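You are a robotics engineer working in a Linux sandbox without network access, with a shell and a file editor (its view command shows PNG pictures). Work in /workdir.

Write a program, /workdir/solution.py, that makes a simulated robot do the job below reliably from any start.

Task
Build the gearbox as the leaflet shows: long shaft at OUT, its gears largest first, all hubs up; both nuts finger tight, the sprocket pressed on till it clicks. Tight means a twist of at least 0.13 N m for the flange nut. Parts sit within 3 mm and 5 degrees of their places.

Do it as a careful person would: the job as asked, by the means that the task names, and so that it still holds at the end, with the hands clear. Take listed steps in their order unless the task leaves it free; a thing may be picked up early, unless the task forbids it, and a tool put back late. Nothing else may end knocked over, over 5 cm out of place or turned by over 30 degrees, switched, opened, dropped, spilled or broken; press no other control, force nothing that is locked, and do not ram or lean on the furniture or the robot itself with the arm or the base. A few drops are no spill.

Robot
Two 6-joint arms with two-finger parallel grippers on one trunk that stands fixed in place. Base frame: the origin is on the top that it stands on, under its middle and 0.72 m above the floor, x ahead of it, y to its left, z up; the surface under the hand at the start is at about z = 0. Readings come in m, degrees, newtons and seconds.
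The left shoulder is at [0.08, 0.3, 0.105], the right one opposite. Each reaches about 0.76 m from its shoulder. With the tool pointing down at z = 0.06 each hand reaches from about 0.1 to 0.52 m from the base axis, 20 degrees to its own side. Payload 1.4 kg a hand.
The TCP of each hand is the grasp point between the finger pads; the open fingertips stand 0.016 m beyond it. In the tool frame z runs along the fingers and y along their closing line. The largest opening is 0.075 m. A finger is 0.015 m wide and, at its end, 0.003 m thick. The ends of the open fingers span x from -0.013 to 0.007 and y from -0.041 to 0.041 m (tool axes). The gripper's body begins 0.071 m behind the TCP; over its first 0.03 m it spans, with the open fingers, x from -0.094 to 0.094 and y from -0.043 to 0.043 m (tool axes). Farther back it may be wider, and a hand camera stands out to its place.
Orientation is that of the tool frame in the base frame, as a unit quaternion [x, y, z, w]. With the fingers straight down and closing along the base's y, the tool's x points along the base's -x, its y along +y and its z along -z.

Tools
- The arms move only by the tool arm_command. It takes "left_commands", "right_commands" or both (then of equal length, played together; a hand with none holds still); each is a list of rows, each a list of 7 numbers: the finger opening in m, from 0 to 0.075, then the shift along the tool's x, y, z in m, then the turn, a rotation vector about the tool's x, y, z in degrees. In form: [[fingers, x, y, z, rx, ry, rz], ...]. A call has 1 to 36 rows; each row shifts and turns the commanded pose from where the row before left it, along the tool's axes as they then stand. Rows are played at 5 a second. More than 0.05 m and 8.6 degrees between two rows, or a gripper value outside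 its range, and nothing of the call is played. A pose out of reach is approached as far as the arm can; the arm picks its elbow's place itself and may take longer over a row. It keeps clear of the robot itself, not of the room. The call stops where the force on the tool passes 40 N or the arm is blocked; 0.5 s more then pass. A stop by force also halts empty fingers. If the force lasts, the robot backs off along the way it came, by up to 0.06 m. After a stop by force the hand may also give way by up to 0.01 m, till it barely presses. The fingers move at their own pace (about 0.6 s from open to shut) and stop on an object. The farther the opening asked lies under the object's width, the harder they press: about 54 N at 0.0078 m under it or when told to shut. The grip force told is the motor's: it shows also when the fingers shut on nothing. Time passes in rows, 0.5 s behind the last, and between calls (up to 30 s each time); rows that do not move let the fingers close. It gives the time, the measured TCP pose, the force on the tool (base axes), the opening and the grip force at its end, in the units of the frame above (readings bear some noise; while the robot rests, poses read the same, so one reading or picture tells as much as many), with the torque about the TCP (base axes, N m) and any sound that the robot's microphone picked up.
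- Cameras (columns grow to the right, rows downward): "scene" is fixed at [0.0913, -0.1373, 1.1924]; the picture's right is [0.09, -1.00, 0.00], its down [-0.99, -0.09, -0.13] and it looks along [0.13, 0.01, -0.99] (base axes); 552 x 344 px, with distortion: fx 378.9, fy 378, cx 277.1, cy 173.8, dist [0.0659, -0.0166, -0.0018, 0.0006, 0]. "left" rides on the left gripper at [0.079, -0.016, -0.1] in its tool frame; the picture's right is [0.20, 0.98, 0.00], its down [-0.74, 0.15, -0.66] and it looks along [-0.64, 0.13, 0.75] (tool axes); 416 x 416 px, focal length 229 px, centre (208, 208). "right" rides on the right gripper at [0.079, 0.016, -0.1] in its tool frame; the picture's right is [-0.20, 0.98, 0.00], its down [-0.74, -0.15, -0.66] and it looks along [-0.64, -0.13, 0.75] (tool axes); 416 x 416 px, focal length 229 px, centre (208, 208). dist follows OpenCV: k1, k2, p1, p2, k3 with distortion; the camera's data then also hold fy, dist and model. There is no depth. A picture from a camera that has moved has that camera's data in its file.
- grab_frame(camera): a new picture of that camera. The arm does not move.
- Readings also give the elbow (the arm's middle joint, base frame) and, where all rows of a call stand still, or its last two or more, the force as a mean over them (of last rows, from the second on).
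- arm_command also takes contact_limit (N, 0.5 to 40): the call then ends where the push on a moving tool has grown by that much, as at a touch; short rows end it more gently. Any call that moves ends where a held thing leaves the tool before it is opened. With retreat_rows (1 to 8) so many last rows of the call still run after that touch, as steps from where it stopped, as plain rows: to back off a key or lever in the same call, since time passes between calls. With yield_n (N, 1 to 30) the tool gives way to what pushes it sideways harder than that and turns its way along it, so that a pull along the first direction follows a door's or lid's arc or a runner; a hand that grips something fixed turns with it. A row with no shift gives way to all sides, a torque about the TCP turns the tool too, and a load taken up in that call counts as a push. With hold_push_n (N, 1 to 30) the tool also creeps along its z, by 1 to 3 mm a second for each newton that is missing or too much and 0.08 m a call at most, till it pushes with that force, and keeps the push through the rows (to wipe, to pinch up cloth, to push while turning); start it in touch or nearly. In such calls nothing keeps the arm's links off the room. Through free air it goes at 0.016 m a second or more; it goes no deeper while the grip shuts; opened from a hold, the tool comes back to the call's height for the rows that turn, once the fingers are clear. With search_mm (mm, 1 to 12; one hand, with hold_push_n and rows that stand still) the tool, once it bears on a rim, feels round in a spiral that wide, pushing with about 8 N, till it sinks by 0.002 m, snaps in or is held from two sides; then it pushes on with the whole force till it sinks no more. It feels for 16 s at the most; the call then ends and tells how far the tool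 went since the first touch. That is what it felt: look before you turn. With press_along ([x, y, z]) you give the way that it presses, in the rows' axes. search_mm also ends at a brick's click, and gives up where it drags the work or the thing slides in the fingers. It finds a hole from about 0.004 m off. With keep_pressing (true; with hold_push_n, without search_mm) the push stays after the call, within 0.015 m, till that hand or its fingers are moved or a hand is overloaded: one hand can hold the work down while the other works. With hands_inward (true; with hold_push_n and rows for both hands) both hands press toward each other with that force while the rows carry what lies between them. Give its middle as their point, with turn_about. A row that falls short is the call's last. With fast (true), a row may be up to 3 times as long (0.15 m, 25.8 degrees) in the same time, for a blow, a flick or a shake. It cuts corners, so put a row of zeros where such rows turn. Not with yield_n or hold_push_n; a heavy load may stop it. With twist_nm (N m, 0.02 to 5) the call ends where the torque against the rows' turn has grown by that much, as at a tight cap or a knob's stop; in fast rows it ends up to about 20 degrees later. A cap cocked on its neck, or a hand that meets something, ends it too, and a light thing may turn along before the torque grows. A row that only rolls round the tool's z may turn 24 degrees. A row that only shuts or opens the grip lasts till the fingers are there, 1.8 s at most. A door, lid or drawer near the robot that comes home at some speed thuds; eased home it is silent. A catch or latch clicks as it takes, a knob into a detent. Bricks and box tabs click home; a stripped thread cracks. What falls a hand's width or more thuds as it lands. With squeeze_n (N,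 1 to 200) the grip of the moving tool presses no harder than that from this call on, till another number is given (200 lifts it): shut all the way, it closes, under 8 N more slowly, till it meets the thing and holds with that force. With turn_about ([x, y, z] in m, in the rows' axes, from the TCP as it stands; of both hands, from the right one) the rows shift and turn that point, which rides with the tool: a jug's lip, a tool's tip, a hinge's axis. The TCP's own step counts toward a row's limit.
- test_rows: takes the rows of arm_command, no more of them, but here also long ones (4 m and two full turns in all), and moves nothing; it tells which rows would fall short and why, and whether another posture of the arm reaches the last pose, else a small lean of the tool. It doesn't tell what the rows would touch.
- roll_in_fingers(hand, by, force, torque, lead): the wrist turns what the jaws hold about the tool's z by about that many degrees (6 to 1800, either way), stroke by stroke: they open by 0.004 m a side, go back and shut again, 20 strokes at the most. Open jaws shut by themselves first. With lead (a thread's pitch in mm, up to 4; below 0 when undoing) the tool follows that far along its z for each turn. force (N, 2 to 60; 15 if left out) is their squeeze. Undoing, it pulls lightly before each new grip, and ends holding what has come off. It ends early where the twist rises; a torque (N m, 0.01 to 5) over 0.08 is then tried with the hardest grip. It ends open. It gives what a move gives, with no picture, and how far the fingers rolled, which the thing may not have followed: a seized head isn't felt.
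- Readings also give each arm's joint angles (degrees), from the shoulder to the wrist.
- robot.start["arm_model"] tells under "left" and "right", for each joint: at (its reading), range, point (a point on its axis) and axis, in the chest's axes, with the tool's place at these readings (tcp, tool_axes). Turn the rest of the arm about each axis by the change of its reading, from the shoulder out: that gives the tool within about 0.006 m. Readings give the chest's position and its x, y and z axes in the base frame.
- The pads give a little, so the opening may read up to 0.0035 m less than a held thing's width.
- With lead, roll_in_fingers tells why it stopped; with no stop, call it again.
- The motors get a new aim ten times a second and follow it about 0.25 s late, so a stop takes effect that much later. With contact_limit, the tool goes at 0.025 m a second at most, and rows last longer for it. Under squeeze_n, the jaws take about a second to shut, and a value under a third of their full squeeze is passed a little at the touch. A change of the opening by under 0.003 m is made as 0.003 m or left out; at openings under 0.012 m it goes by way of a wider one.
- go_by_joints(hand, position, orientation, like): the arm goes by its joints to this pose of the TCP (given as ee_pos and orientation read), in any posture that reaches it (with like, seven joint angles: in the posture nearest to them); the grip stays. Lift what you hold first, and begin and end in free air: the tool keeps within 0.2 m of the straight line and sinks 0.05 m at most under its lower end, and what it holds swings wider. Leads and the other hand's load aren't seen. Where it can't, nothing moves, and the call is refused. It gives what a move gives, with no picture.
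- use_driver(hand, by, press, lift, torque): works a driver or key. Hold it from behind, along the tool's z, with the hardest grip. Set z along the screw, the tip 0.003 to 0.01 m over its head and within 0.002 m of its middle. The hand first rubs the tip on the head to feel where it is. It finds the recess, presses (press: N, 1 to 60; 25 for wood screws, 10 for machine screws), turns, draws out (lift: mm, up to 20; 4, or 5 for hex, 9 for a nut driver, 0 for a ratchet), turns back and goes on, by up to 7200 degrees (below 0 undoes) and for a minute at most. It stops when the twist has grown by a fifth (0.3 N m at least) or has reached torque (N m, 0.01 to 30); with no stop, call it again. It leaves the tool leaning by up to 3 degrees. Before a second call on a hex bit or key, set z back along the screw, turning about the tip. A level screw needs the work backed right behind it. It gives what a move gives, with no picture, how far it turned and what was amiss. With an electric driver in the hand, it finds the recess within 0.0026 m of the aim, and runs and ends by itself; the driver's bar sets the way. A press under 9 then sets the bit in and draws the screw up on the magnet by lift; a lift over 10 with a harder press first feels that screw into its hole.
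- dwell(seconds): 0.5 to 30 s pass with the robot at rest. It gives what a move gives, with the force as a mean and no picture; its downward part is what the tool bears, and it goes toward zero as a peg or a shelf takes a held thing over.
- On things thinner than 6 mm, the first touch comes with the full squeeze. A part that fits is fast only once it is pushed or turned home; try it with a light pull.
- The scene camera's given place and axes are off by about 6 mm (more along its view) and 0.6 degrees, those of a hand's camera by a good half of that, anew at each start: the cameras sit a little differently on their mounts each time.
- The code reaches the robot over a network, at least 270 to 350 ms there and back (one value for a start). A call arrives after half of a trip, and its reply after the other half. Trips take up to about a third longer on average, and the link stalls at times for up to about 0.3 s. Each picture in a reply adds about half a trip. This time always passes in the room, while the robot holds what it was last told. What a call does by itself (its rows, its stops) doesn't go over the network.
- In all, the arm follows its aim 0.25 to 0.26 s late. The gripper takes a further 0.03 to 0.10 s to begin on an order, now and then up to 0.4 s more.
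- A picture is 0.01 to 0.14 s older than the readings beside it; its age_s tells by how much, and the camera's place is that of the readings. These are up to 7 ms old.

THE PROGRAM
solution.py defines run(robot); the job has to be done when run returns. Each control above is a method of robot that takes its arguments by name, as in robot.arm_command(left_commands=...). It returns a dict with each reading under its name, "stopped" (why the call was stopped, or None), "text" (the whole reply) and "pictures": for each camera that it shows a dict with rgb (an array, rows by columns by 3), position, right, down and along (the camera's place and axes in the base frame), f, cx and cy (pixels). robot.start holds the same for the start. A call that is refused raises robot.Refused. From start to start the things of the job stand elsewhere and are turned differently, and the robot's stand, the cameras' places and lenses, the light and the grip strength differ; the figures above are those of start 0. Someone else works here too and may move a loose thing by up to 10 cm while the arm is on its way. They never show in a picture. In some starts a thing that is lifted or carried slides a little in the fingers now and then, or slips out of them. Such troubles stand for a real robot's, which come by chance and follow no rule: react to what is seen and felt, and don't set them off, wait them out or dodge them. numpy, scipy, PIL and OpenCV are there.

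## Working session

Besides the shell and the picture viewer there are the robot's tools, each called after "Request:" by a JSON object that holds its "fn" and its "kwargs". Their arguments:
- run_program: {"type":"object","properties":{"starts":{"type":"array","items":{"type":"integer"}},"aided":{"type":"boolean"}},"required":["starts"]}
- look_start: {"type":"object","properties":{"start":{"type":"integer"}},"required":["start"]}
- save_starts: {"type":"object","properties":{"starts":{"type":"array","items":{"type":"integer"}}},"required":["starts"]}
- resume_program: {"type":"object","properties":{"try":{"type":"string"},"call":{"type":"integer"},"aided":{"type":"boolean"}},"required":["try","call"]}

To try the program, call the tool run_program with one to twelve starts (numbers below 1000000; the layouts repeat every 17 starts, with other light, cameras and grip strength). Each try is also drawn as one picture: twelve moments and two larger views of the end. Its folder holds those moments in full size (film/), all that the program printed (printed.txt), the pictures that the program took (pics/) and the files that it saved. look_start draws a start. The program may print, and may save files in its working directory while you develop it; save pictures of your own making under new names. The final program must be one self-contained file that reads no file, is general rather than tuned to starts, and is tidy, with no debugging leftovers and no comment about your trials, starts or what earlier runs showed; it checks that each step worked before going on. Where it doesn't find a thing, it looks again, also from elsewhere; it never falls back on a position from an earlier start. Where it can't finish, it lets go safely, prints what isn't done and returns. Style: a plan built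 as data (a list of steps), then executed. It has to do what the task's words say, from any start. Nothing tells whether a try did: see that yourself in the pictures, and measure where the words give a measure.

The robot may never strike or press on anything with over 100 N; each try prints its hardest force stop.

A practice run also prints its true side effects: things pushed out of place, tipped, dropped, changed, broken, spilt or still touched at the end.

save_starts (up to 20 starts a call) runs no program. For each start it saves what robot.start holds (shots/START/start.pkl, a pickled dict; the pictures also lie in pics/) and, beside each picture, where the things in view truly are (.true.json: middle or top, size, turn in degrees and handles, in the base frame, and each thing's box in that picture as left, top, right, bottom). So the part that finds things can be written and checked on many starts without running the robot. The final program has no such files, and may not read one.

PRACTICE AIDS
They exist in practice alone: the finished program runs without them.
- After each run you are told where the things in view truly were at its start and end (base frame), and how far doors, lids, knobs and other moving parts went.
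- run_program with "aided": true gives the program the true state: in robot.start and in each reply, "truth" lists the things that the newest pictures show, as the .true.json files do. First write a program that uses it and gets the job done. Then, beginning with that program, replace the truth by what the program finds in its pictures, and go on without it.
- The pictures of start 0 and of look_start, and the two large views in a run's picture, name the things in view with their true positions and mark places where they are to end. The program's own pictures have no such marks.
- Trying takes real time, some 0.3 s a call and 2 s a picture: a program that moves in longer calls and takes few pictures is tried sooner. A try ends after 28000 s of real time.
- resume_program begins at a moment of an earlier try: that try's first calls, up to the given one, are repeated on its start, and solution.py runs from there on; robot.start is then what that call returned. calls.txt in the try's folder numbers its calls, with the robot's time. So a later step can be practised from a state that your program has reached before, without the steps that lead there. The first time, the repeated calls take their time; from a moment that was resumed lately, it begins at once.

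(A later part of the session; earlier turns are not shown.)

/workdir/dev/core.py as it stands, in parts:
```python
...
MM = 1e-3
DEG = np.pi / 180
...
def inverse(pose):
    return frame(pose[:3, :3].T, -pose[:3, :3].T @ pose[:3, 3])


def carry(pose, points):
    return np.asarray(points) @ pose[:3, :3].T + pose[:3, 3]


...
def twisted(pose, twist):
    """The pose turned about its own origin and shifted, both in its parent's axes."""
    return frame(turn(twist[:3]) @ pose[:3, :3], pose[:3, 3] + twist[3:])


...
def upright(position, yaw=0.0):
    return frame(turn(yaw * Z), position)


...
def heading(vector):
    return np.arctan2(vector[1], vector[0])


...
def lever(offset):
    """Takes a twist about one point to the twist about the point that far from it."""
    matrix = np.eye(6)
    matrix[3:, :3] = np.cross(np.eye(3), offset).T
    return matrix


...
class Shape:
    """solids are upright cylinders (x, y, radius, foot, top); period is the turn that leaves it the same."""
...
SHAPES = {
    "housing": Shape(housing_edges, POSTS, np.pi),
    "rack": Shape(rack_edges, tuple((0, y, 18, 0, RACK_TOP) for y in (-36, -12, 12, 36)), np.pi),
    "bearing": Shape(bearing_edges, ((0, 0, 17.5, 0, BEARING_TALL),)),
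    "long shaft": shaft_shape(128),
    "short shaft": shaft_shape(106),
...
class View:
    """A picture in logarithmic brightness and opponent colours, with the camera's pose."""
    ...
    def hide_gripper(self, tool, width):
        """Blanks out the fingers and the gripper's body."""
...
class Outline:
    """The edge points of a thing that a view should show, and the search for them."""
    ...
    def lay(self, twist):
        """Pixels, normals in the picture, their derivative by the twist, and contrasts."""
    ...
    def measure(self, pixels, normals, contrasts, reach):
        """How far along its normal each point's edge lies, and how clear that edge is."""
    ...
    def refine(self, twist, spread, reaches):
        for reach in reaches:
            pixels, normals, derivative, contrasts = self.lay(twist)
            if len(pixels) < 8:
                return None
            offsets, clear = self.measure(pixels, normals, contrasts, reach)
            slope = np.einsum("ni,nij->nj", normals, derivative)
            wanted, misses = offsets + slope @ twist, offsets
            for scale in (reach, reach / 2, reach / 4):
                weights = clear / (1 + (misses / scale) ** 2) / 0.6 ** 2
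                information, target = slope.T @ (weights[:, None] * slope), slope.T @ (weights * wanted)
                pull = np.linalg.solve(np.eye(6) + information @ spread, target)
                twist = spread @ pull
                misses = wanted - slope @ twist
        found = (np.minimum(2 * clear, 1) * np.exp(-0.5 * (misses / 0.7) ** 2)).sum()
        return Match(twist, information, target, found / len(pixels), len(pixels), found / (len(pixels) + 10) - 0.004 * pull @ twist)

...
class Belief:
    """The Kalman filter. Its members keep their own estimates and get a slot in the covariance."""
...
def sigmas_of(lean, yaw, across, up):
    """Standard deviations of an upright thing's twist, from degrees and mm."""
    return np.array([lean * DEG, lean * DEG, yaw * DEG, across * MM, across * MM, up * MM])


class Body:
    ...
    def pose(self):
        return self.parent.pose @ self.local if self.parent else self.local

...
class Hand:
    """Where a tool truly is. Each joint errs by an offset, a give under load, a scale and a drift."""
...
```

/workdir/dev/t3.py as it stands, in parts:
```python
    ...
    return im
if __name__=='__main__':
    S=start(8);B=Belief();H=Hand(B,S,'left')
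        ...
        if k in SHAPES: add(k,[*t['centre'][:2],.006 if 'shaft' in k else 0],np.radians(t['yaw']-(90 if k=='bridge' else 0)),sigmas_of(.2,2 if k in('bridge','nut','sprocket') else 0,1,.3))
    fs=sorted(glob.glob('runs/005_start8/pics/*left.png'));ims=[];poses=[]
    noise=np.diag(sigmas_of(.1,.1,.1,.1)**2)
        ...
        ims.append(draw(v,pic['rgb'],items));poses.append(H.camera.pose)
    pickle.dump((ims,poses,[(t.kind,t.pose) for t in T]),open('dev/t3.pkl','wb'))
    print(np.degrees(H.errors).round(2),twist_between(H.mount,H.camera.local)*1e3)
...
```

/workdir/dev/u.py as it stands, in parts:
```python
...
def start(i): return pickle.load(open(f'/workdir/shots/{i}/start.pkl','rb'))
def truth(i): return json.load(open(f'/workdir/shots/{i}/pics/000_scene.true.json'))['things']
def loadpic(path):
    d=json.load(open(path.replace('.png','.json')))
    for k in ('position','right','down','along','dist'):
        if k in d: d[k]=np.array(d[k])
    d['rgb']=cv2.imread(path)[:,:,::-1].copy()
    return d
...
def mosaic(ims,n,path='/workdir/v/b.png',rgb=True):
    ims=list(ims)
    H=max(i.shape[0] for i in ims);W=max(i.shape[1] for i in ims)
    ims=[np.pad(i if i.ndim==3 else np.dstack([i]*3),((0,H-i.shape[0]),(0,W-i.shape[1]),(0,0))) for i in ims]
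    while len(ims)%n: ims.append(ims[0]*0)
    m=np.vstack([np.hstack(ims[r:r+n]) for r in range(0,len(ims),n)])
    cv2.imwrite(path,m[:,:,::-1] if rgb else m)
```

View /workdir/v/b.png

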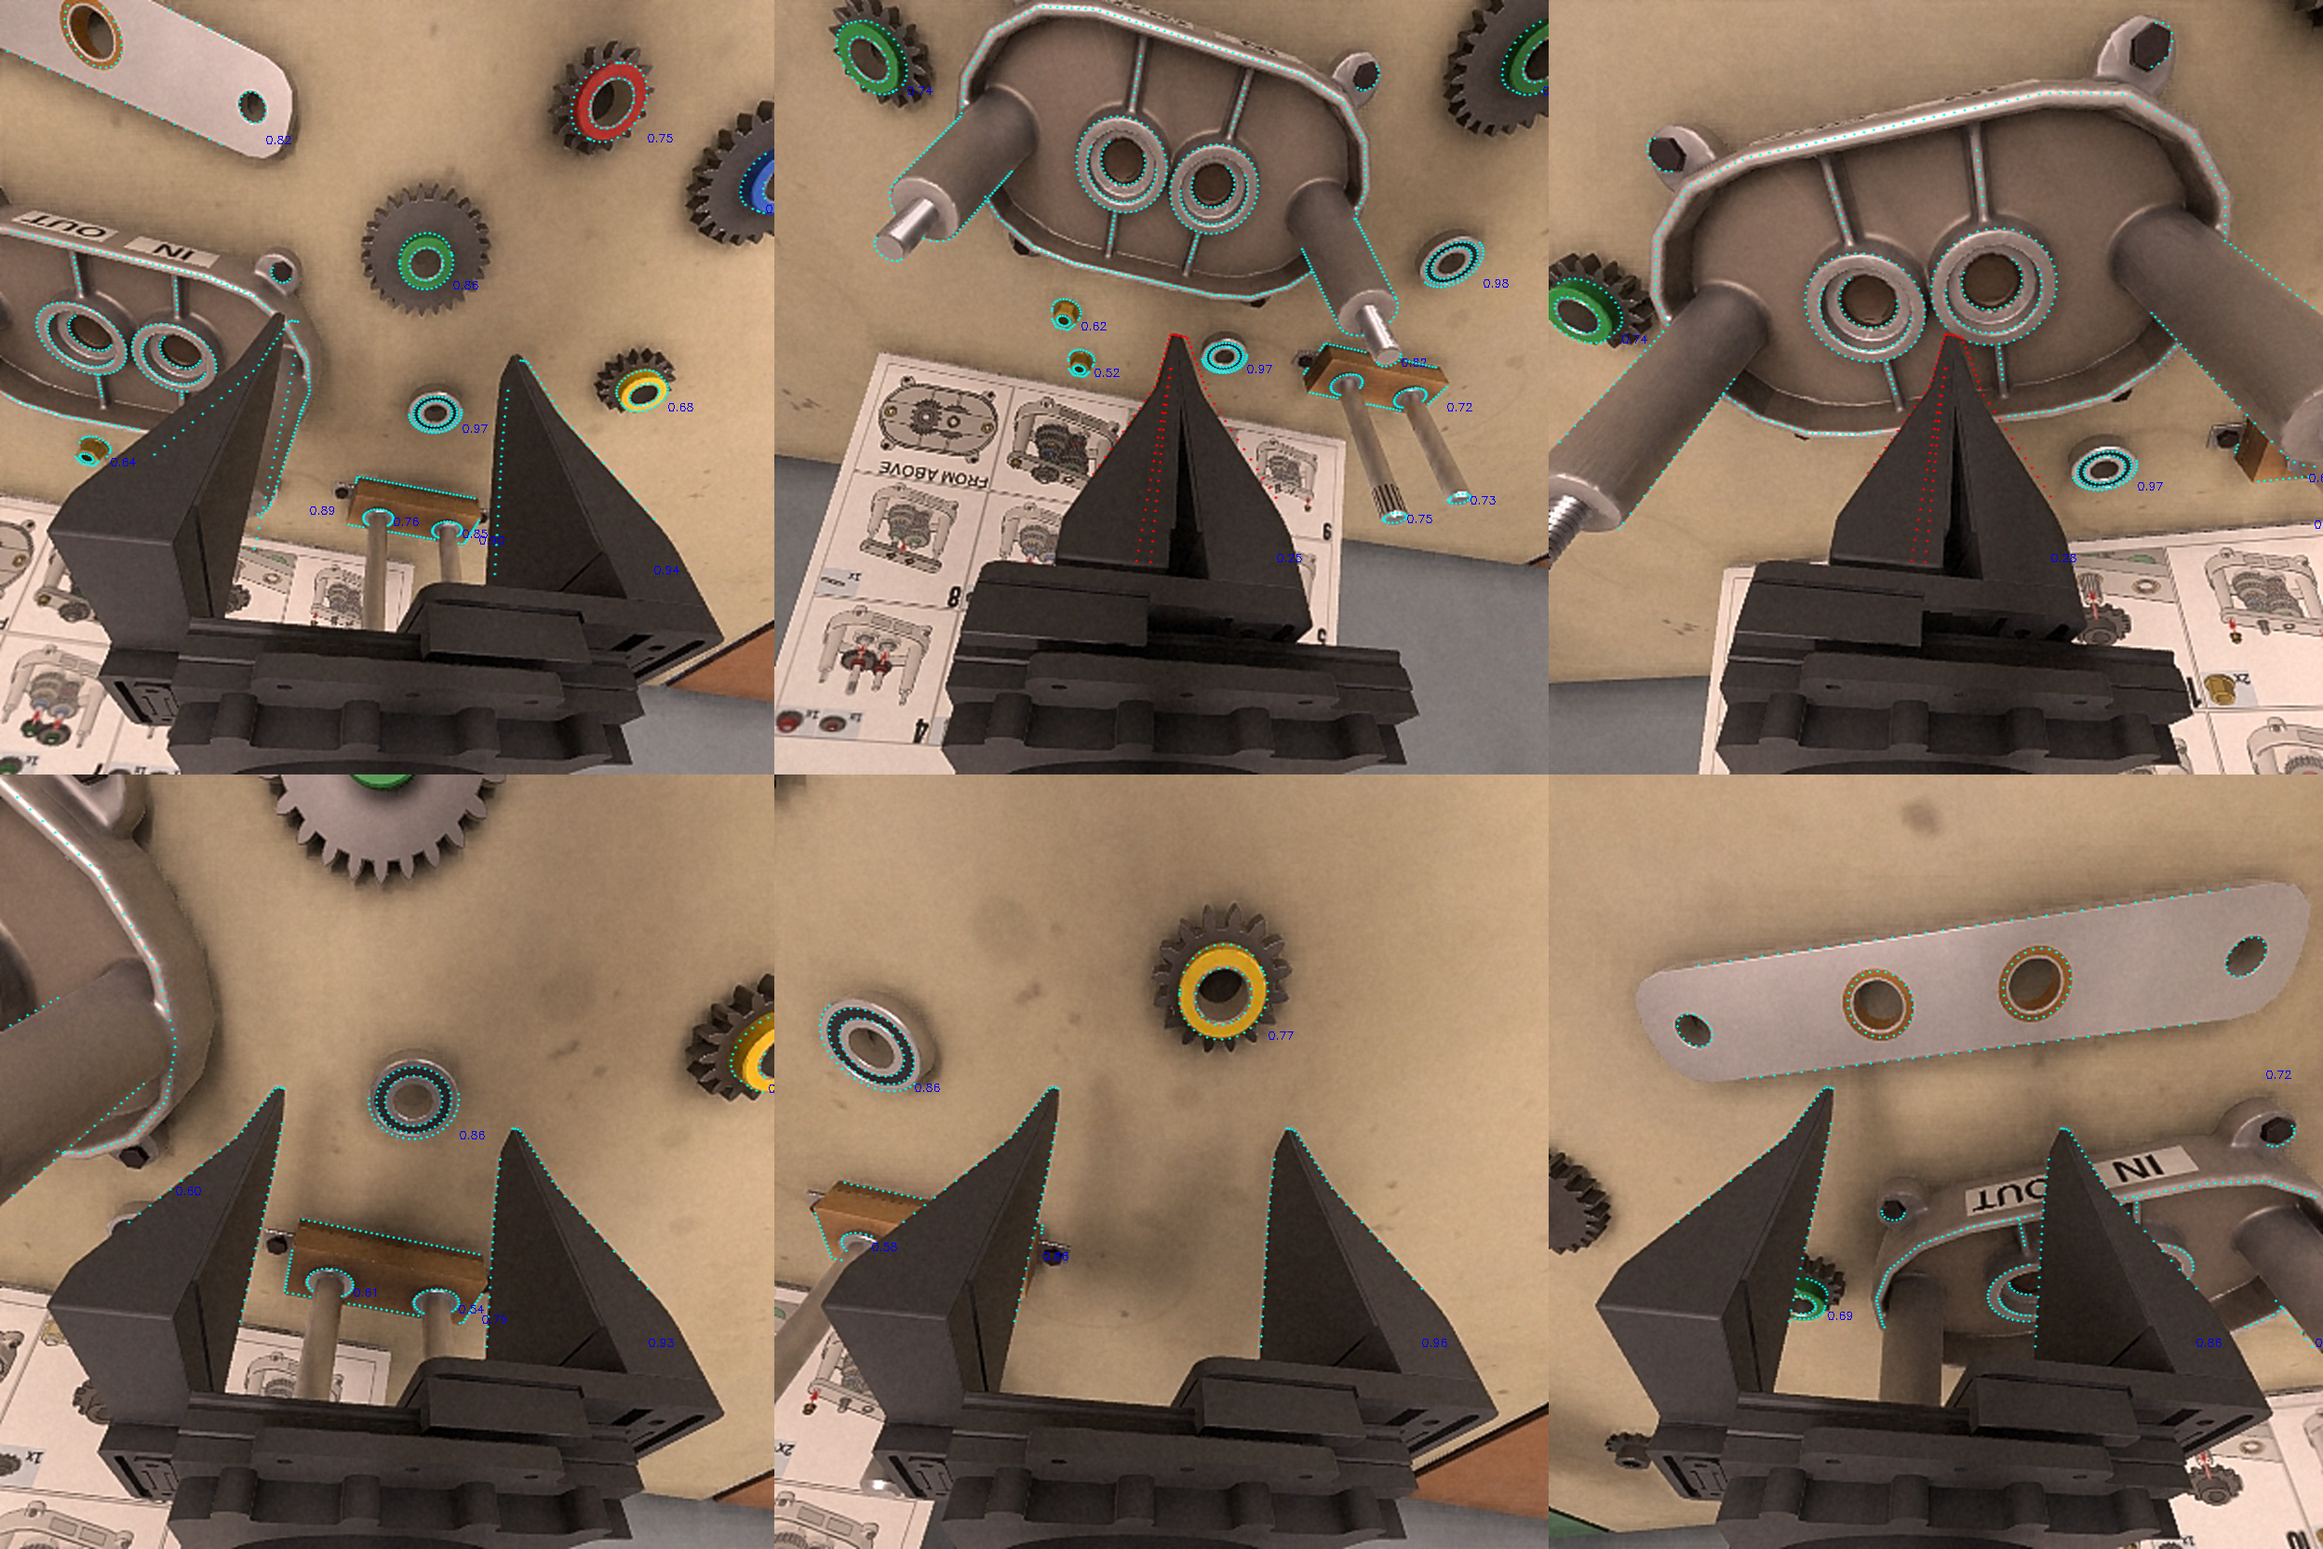

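```bash
cd /workdir; cat > dev/dims.py <<'E'
"""joint fit of camera poses, thing poses and per-edge-group (outward, height) corrections"""
import sys;sys.path.insert(0,'dev')
from u import *
import core
from core import *
import scipy.sparse as sp, scipy.sparse.linalg as spl
REG={};CUR=['']
def tag(rows,key):
    i=REG.setdefault((CUR[0],)+key,len(REG)+1);rows=rows.copy();rows[:,12]+=i*1e-9;return rows
_c,_l=core.circle,core.line
def c2(middle,radius,contrast,eye=None,facing=(-1,1)): return tag(_c(middle,radius,contrast,eye,facing),('circle',round(float(middle[2]),1),radius,facing if eye is not None else ''))
def l2(a,b,o,c,spacing=3.0):
    a=np.array(a,float);b=np.array(b,float)
    v=abs(a[2]-b[2])>.1
    return tag(_l(a,b,o,c,spacing),('line',round(float(a[2]),1),round(float(b[2]),1),'' if v or CUR[0] in('housing','nut') else round(abs(float(a@np.array(o))),1)))
core.circle,core.line=c2,l2
def fit(frames,things,fixed=('housing',),its=6,camsig=(.5,2),show=True,byname=False):
    """frames: (view, list of (thing index, pose or None), ...) ; things: list of [kind,pose,sigmas]"""
    nF,nT=len(frames),len(things);NG=200
    N=6*nF+6*nT+2*NG;x=np.zeros(N)
    cam0=[v.pose.copy() for v,_ in frames];th0=[t[1].copy() for t in things]
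    for it in range(its):
        reach=[3,2.5,2,1.5,1.5,1.5,1.5,1.5][it];R=[];C=[];V=[];r=[];n=0;stat={}
        G=x[6*nF+6*nT:].reshape(-1,2)
        poses=[twisted(th0[j],x[6*nF+6*j:6*nF+6*j+6]) for j in range(nT)]
        for i,(v,idx) in enumerate(frames):
            v.pose=twisted(cam0[i],x[6*i:6*i+6])
            sols={}
            for j in idx:
                s=np.array(SHAPES[things[j][0]].solids)*MM;m=carry(poses[j],np.c_[s[:,:2],s[:,3:].mean(1)]);h=(s[:,4]-s[:,3])/2;sols[j]=np.c_[m[:,:2],s[:,2],m[:,2]-h,m[:,2]+h]
            for j in idx:
                k=things[j][0];CUR[0]=k if byname or 'gear' not in k else 'gear';sh=SHAPES[k];keep={}
                def edges(eye):
                    rows=sh.edges(eye).copy();g=np.round((rows[:,12]-np.round(rows[:,12],4))*1e9).astype(int)
                    rows[:,:3]+=rows[:,6:9]*G[g,:1]+Z*G[g,1:]
                    return np.c_[rows,rows[:,6:9],g]
                o=Outline(v,Shape(edges,sh.solids),poses[j],np.vstack([s for a,s in sols.items() if a!=j]+[np.zeros((0,5))]))
                px,nr,der,con=o.lay(np.zeros(6))
                if len(px)<12: continue
                g=con[:,-1].astype(int);out=con[:,4:7]@poses[j][:3,:3].T
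                off,clear=o.measure(px,nr,con[:,:4],reach)
                if (clear>.3).mean()<.3: continue
                sl=np.einsum('ni,nij->nj',nr,der);w=np.sqrt(clear/(1+(off/(reach/3))**2))/.6
                J=np.c_[-sl@lever(poses[j][:3,3]-v.pose[:3,3]),sl,(sl[:,3:]*out).sum(1),sl[:,5]]*w[:,None]
                col=np.c_[np.tile(np.r_[6*i:6*i+6,6*nF+6*j:6*nF+6*j+6],(len(px),1)),6*nF+6*nT+2*g,6*nF+6*nT+2*g+1]
                R.append(np.repeat(n+np.arange(len(px)),14));C.append(col.ravel());V.append(J.ravel());r.append(off*w);n+=len(px)
                for a in np.unique(g): stat.setdefault(a,[]).append(np.c_[off,clear][g==a])
        J=sp.csr_matrix((np.concatenate(V),(np.concatenate(R),np.concatenate(C))),shape=(n,N));r=np.concatenate(r)
        gs=np.full((NG,2),1.0*MM)
        for key,a in REG.items():
            if key[0] in fixed: gs[a]=.02*MM
            if key[1]=='circle' and (key[0],key[2]) in(('gear',19),('bearing',11),('bridge',12)): gs[a,1]=.03*MM
        pw=1/np.maximum(np.r_[np.tile(np.repeat([camsig[0]*DEG,camsig[1]*MM],3),nF),np.concatenate([t[2] for t in things]),gs.ravel()],1e-6)**2
        x+=spl.spsolve((J.T@J+sp.diags(pw)).tocsc(),J.T@r-pw*x)
    G=x[6*nF+6*nT:].reshape(-1,2)
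    if show:
        for key,a in sorted(REG.items(),key=str):
            if a in stat:
                s=np.vstack(stat[a]);ok=s[:,1]>0
                print(key,'out %+.2f up %+.2f'%tuple(G[a]/MM),'n',len(s),'clear %.2f'%s[:,1].mean(),'mad %.2f'%np.median(abs(s[ok,0])) if ok.any() else '')
    return [v.pose for v,_ in frames],poses
if __name__=='__main__':
    ims,poses,T=pickle.load(open('dev/t3.pkl','rb'))
    fs=sorted(glob.glob('runs/005_start8/pics/*left.png'));frames=[]
    H=Hand(Belief(),start(8),'left');mount=twisted(H.mount,np.array([2.882,5.9762,0.5448,2.3995,-3.8158,-1.6381])*1e-3)
    for f,p in zip(fs,poses):
        v=View(loadpic(f));v.pose=p;v.hide_gripper(p@inverse(mount),0 if 0<int(f[-12:-9])<75 else .075);frames.append((v,range(len(T))))
    things=[[k,upright([*p[:2,3],.006 if 'shaft' in k else 0],heading(p[:3,0])),sigmas_of(.001,3 if SHAPES[k].period else 0,3,.001)] for k,p in T]
    cams,P=fit(frames,things,camsig=(.5,3))
    for t,p in zip(things,P): print(t[0],(p[:3,3]*1e3).round(1))
    pickle.dump((fs,cams,[(t[0],p) for t,p in zip(things,P)]),open('dev/d005.pkl','wb'))
E
python dev/dims.py
```

```text
('bearing', 'circle', 11.0, 11.05, '') out +0.02 up -0.02 n 1385 clear 0.98 mad 0.12
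('bearing', 'circle', 11.0, 14.35, '') out +0.12 up -0.01 n 1813 clear 0.99 mad 0.13
('bearing', 'circle', 11.0, 17.3, (-1, 0)) out -0.11 up +0.04 n 1117 clear 0.83 mad 0.23
('bridge', 'circle', 12.0, 10.5, '') out +0.59 up +0.03 n 211 clear 0.98 mad 0.13
('bridge', 'circle', 12.0, 5.5, '') out -0.08 up +0.01 n 249 clear 0.97 mad 0.21
('bridge', 'line', 12.0, 12.0, 19.0) out +0.10 up -0.20 n 315 clear 0.97 mad 0.18
('gear', 'circle', 12.0, 13.2, (0.05, 1)) out -0.22 up -0.63 n 945 clear 0.86 mad 0.47
('gear', 'circle', 19.0, 13.2, (-1, 0.05)) out +0.02 up -0.05 n 1062 clear 0.96 mad 0.30
('gear', 'circle', 19.0, 8.4, '') out +0.44 up +0.05 n 1233 clear 0.90 mad 0.26
('gear', 'line', 12.0, 19.0, '') out +0.06 up -0.00 n 235 clear 0.94 mad 0.35
('housing', 'circle', 110.0, 11.8, (-1, 0)) out -0.03 up -0.01 n 342 clear 0.45 mad 0.60
('housing', 'circle', 137.5, 4.2, (-1, 0.05)) out -0.01 up -0.00 n 191 clear 0.53 mad 0.34
('housing', 'circle', 16.2, 5, (-1, 0.05)) out -0.01 up -0.01 n 295 clear 1.00 mad 0.23
('housing', 'circle', 16.5, 11.7, (-1, 0.2)) out +0.02 up +0.01 n 978 clear 0.97 mad 0.16
('housing', 'circle', 24.8, 17.8, (-1, 0.05)) out -0.02 up -0.05 n 1225 clear 0.99 mad 0.17
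('housing', 'circle', 24.8, 23.3, '') out +0.02 up -0.02 n 2141 clear 0.99 mad 0.18
('housing', 'line', 18.0, 18.0, '') out -0.03 up +0.01 n 569 clear 0.93 mad 0.15
('housing', 'line', 29.2, 29.2, '') out +0.13 up +0.07 n 3245 clear 0.88 mad 0.23
('housing', 'line', 40.0, 110.0, '') out +0.02 up +0.00 n 1737 clear 0.62 mad 0.15
('long shaft', 'circle', 128.0, 6.4, '') out +0.57 up -1.95 n 119 clear 0.63 mad 0.27
('long shaft', 'circle', 17.0, 11.7, '') out +0.64 up -0.49 n 531 clear 0.95 mad 0.21
('nut', 'circle', 0.0, 10.5, (0, 1)) out -0.61 up +0.89 n 187 clear 0.71 mad 0.30
('nut', 'circle', 12.0, 4.6, '') out -0.26 up +0.37 n 683 clear 0.97 mad 0.12
('nut', 'circle', 2.0, 10.5, (-0.3, 0)) out -1.05 up +0.48 n 155 clear 0.88 mad 0.26
('nut', 'line', 12.0, 12.0, '') out +0.09 up -2.39 n 277 clear 0.71 mad 0.54
('rack', 'line', 0.0, 0.0, 18.0) out +1.77 up +0.63 n 819 clear 1.00 mad 0.08
('rack', 'line', 0.0, 0.0, 50.0) out +0.17 up +1.31 n 83 clear 0.97 mad 0.11
('rack', 'line', 20.0, 20.0, 18.0) out +2.00 up -1.12 n 456 clear 0.88 mad 0.15
('rack', 'line', 20.0, 20.0, 50.0) out +0.27 up -1.61 n 133 clear 0.87 mad 0.20
('short shaft', 'circle', 106.0, 6.4, '') out +0.81 up -1.63 n 140 clear 0.60 mad 0.28
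('short shaft', 'circle', 17.0, 11.7, '') out +0.60 up -0.57 n 576 clear 0.91 mad 0.25
('sprocket', 'circle', 15.0, 13, (0.1, 1)) out -0.26 up -1.04 n 31 clear 0.95 mad 0.15
('sprocket', 'circle', 15.0, 7.7, (-1, -0.1)) out -0.35 up +0.12 n 18 clear 1.00 mad 0.06
housing [392.9 159.1  -0. ]
rack [508.2 360.7  -0. ]
bearing [515.5 235.3  -0. ]
short shaft [508.  388.7   6. ]
bearing [402.1 344.9   0. ]
long shaft [508.3 332.6   6. ]
small red gear [221.6 359.   -0. ]
large red gear [283.3 -85.8  -0. ]
small yellow gear [347.4 458.6  -0. ]
large yellow gear [118.  13.   0.]
large blue gear [228.5 447.5   0. ]
small blue gear [389.4 -70.2   0. ]
large green gear [303.8 307.3   0. ]
small green gear [378.   12.3  -0. ]
bridge [247.5 129.7   0. ]
nut [511.5 110.8   0. ]
nut [558.6 126.8  -0. ]
sprocket [ 556.6 -241.     0. ]
```

```bash
cd /workdir; cat > dev/t4.py <<'E'
import sys;sys.path.insert(0,'dev')
from u import *
def crop(f,x,y,h,k=None):
    im=loadpic(f)['rgb'];im=np.pad(im,((100,100),(100,100),(0,0)));c=im[y+100-h:y+100+h,x+100-h:x+100+h]
    return cv2.resize(c,(480,480),interpolation=cv2.INTER_CUBIC)
p='runs/005_start8/pics/%03d_left.png'
ims=[crop(p%121,250,160,90),crop(p%143,90,50,55),crop(p%84,180,220,90),crop(p%87,215,85,45),crop(p%91,220,100,90),crop(p%51,90,240,40)]
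L=pickle.load(open('runs/006_start4/log.pkl','rb'))
print([(i,l['tag'],l['hand']) for i,l in enumerate(L)])
mosaic(ims,3)
mosaic([cv2.resize(l['pic']['rgb'],(300,300),interpolation=cv2.INTER_AREA) for l in L],7,'v/c.png')
E
python dev/t4.py
```

```text
[(0, 'w', 'left'), (1, 'w', 'left'), (2, 'w', 'left'), (3, 'w', 'left'), (4, 'w', 'left'), (5, 'w', 'left'), (6, 'g', 'right'), (7, 'g', 'right'), (8, 'g', 'right'), (9, 'g', 'right'), (10, 'g', 'right'), (11, 'g', 'right'), (12, 'g', 'right'), (13, 'nut', 'right'), (14, 'nut', 'right'), (15, 'nut', 'right'), (16, 'sprocket', 'right'), (17, 'sprocket', 'right'), (18, 'sprocket', 'right'), (19, 'w', 'right'), (20, 'w', 'right'), (21, 'w', 'right'), (22, 'w', 'right'), (23, 'w', 'right'), (24, 'w', 'right')]
```

View /workdir/v/b.png

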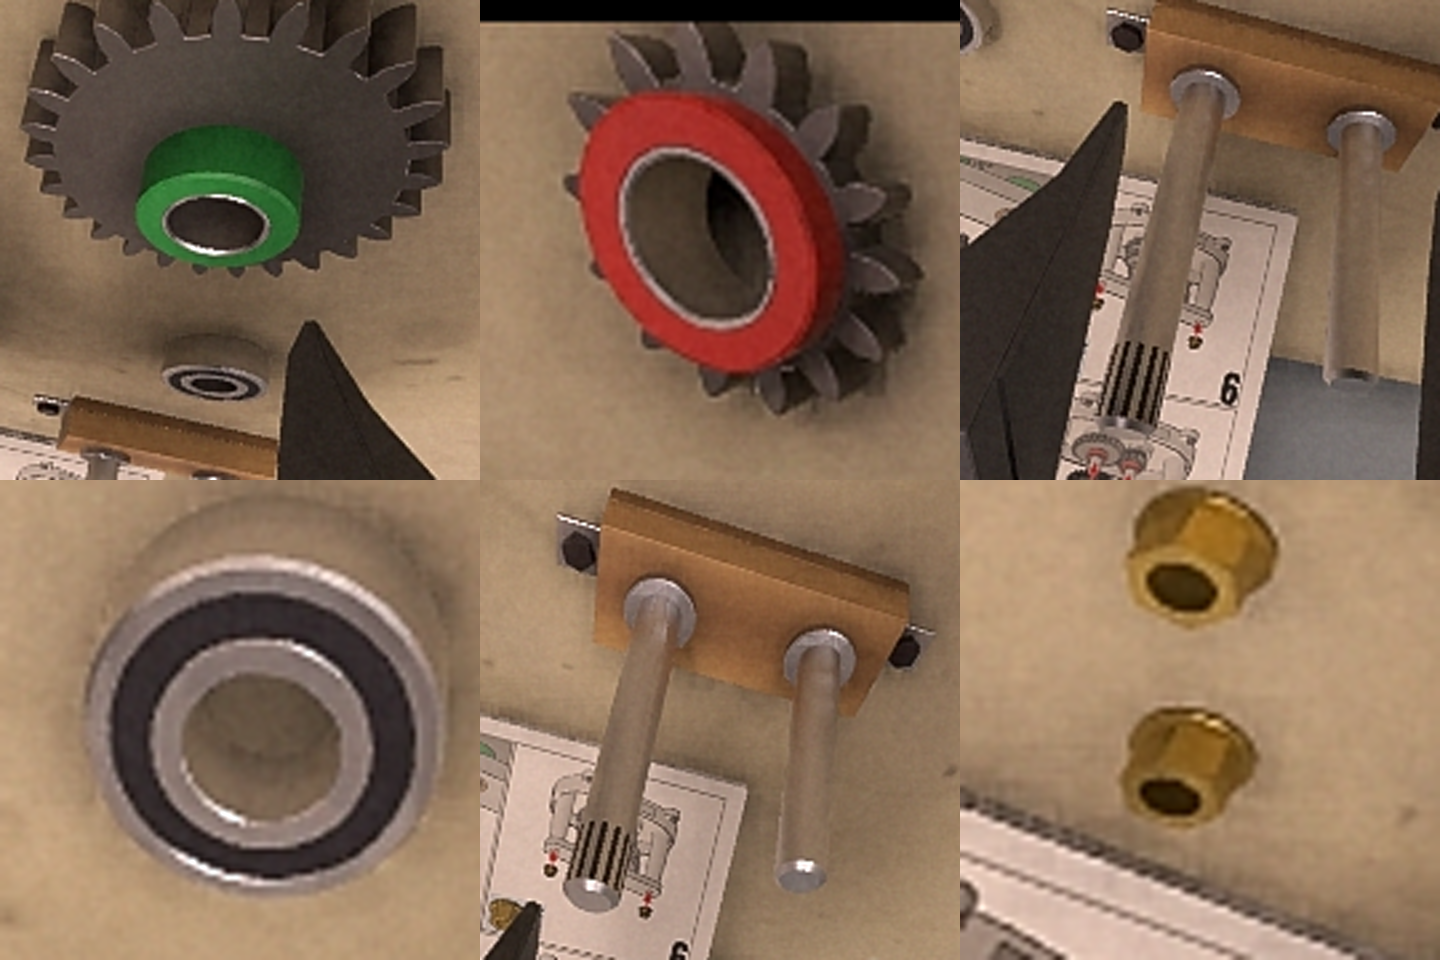

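View /workdir/v/c.png

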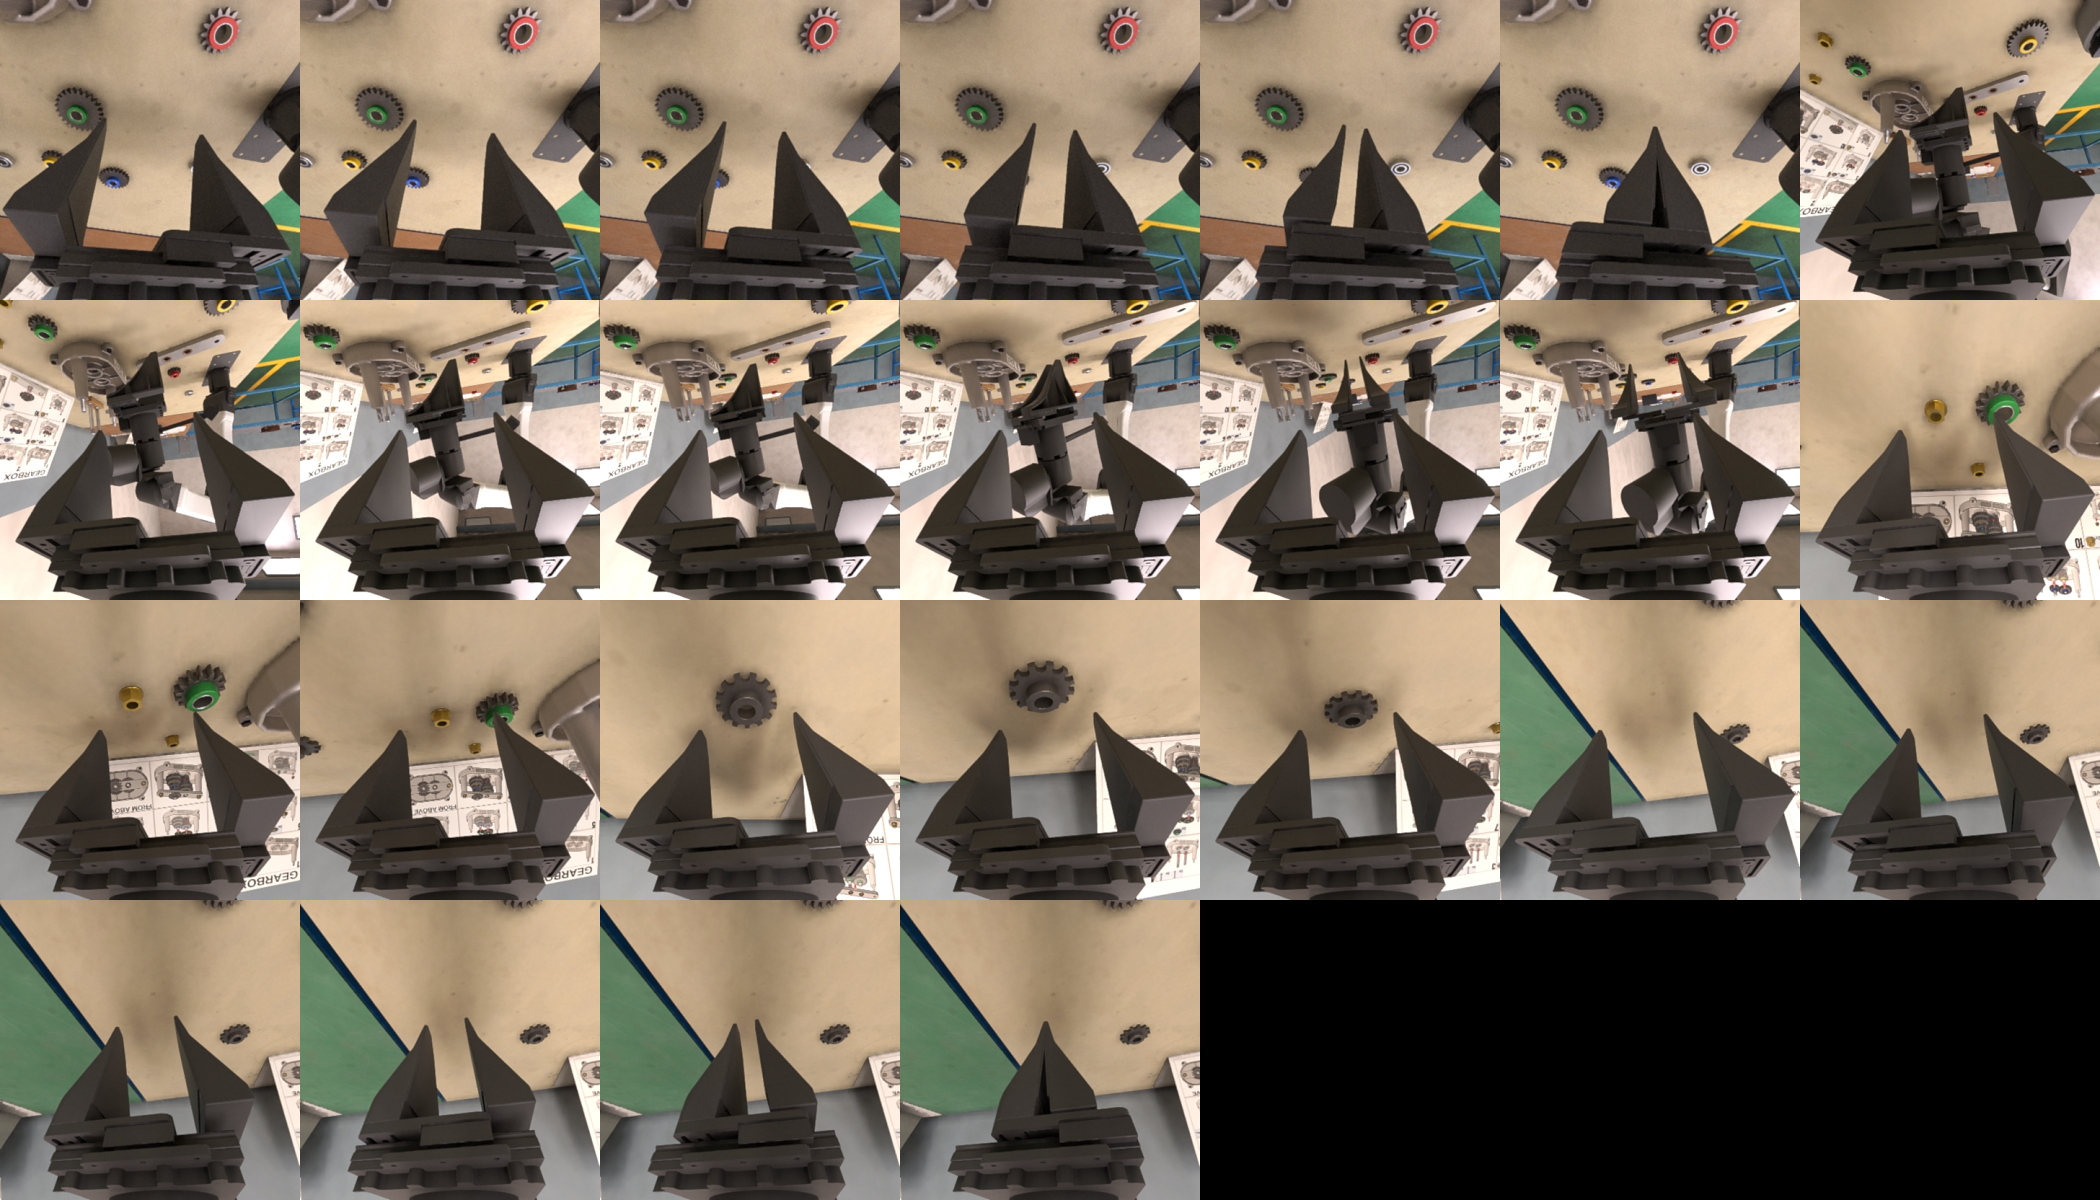

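```bash
cd /workdir; python - <<'E'
import sys;sys.path.insert(0,'dev')
from u import *
for i in range(17):
    for t in truth(i):
        if t['name']=='leaflet': print(i,{k:v for k,v in t.items() if k not in('name',)})
E
cat shots/8/pics/000_scene.true.json | head -c 1500
```

```text
0 {'centre': [0.658, -0.233, 0.133], 'size': [0.42, 0.193, 0.265], 'yaw': -97.0, 'tilt': 0, 'foot_top_z': [0.0, 0.265], 'box': [255, -2, 420, 100]}
3 {'centre': [0.624, 0.159, 0.133], 'size': [0.42, 0.193, 0.265], 'yaw': -87.0, 'tilt': 0, 'foot_top_z': [0.0, 0.265], 'box': [334, 29, 491, 205]}
12 {'centre': [0.635, 0.13, 0.133], 'size': [0.42, 0.193, 0.265], 'yaw': -93.0, 'tilt': 0, 'foot_top_z': [0.0, 0.265], 'box': [323, -3, 492, 177]}
13 {'centre': [0.599, 0.028, 0.133], 'size': [0.42, 0.193, 0.265], 'yaw': -46.0, 'tilt': 0, 'foot_top_z': [0.0, 0.265], 'box': [161, 15, 314, 134]}
{"time_s": 0.0, "things": [{"name": "ball bearing", "centre": [0.516, 0.235, 0.006], "size": [0.035, 0.035, 0.011], "yaw": -165.0, "tilt": 0, "foot_top_z": [0.0, 0.011], "box": [255, 165, 267, 175]}, {"name": "short input shaft", "centre": [0.51, 0.388, 0.059], "size": [0.024, 0.024, 0.106], "yaw": -90.0, "tilt": 0, "foot_top_z": [0.006, 0.112], "box": [216, 119, 222, 151]}, {"name": "ball bearing", "centre": [0.404, 0.345, 0.006], "size": [0.035, 0.035, 0.011], "yaw": -112.0, "tilt": 0, "foot_top_z": [0.0, 0.011], "box": [197, 167, 210, 178]}, {"name": "long output shaft", "centre": [0.51, 0.332, 0.07], "size": [0.024, 0.024, 0.128], "yaw": -90.0, "tilt": 0, "foot_top_z": [0.006, 0.134], "box": [229, 118, 238, 157]}, {"name": "small red-hubbed gear", "centre": [0.225, 0.36, 0.01], "size": [0.04, 0.039, 0.019], "yaw": -116.0, "tilt": 0, "foot_top_z": [0.0, 0.019], "box": [138, 193, 155, 207]}, {"name": "large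 red-hubbed gear", "centre": [0.284, -0.083, 0.01], "size": [0.07, 0.069, 0.019], "yaw": -109.0, "tilt": 0, "foot_top_z": [0.0, 0.019], "box": [284, 256, 317, 283]}, {"name": "small yellow-hubbed gear", "centre": [0.351, 0.458, 0.01], "size": [0.044, 0.044, 0.019], "yaw": -151.0, "tilt": 0, "foot_top_z": [0.0, 0.019], "box": [154, 160, 170, 172]}, {"name": "large yellow-hubbed gear", "centre": [0.118, 0.013, 0.01], "size": [0.064, 0.064, 0.019], "yaw": 79.0, "tilt": 0, "foot_top_z": [0.0, 0.019], "box": [195, 280, 228, 308]}, {"name": "large blue-hubbed gear", "centre": [
```

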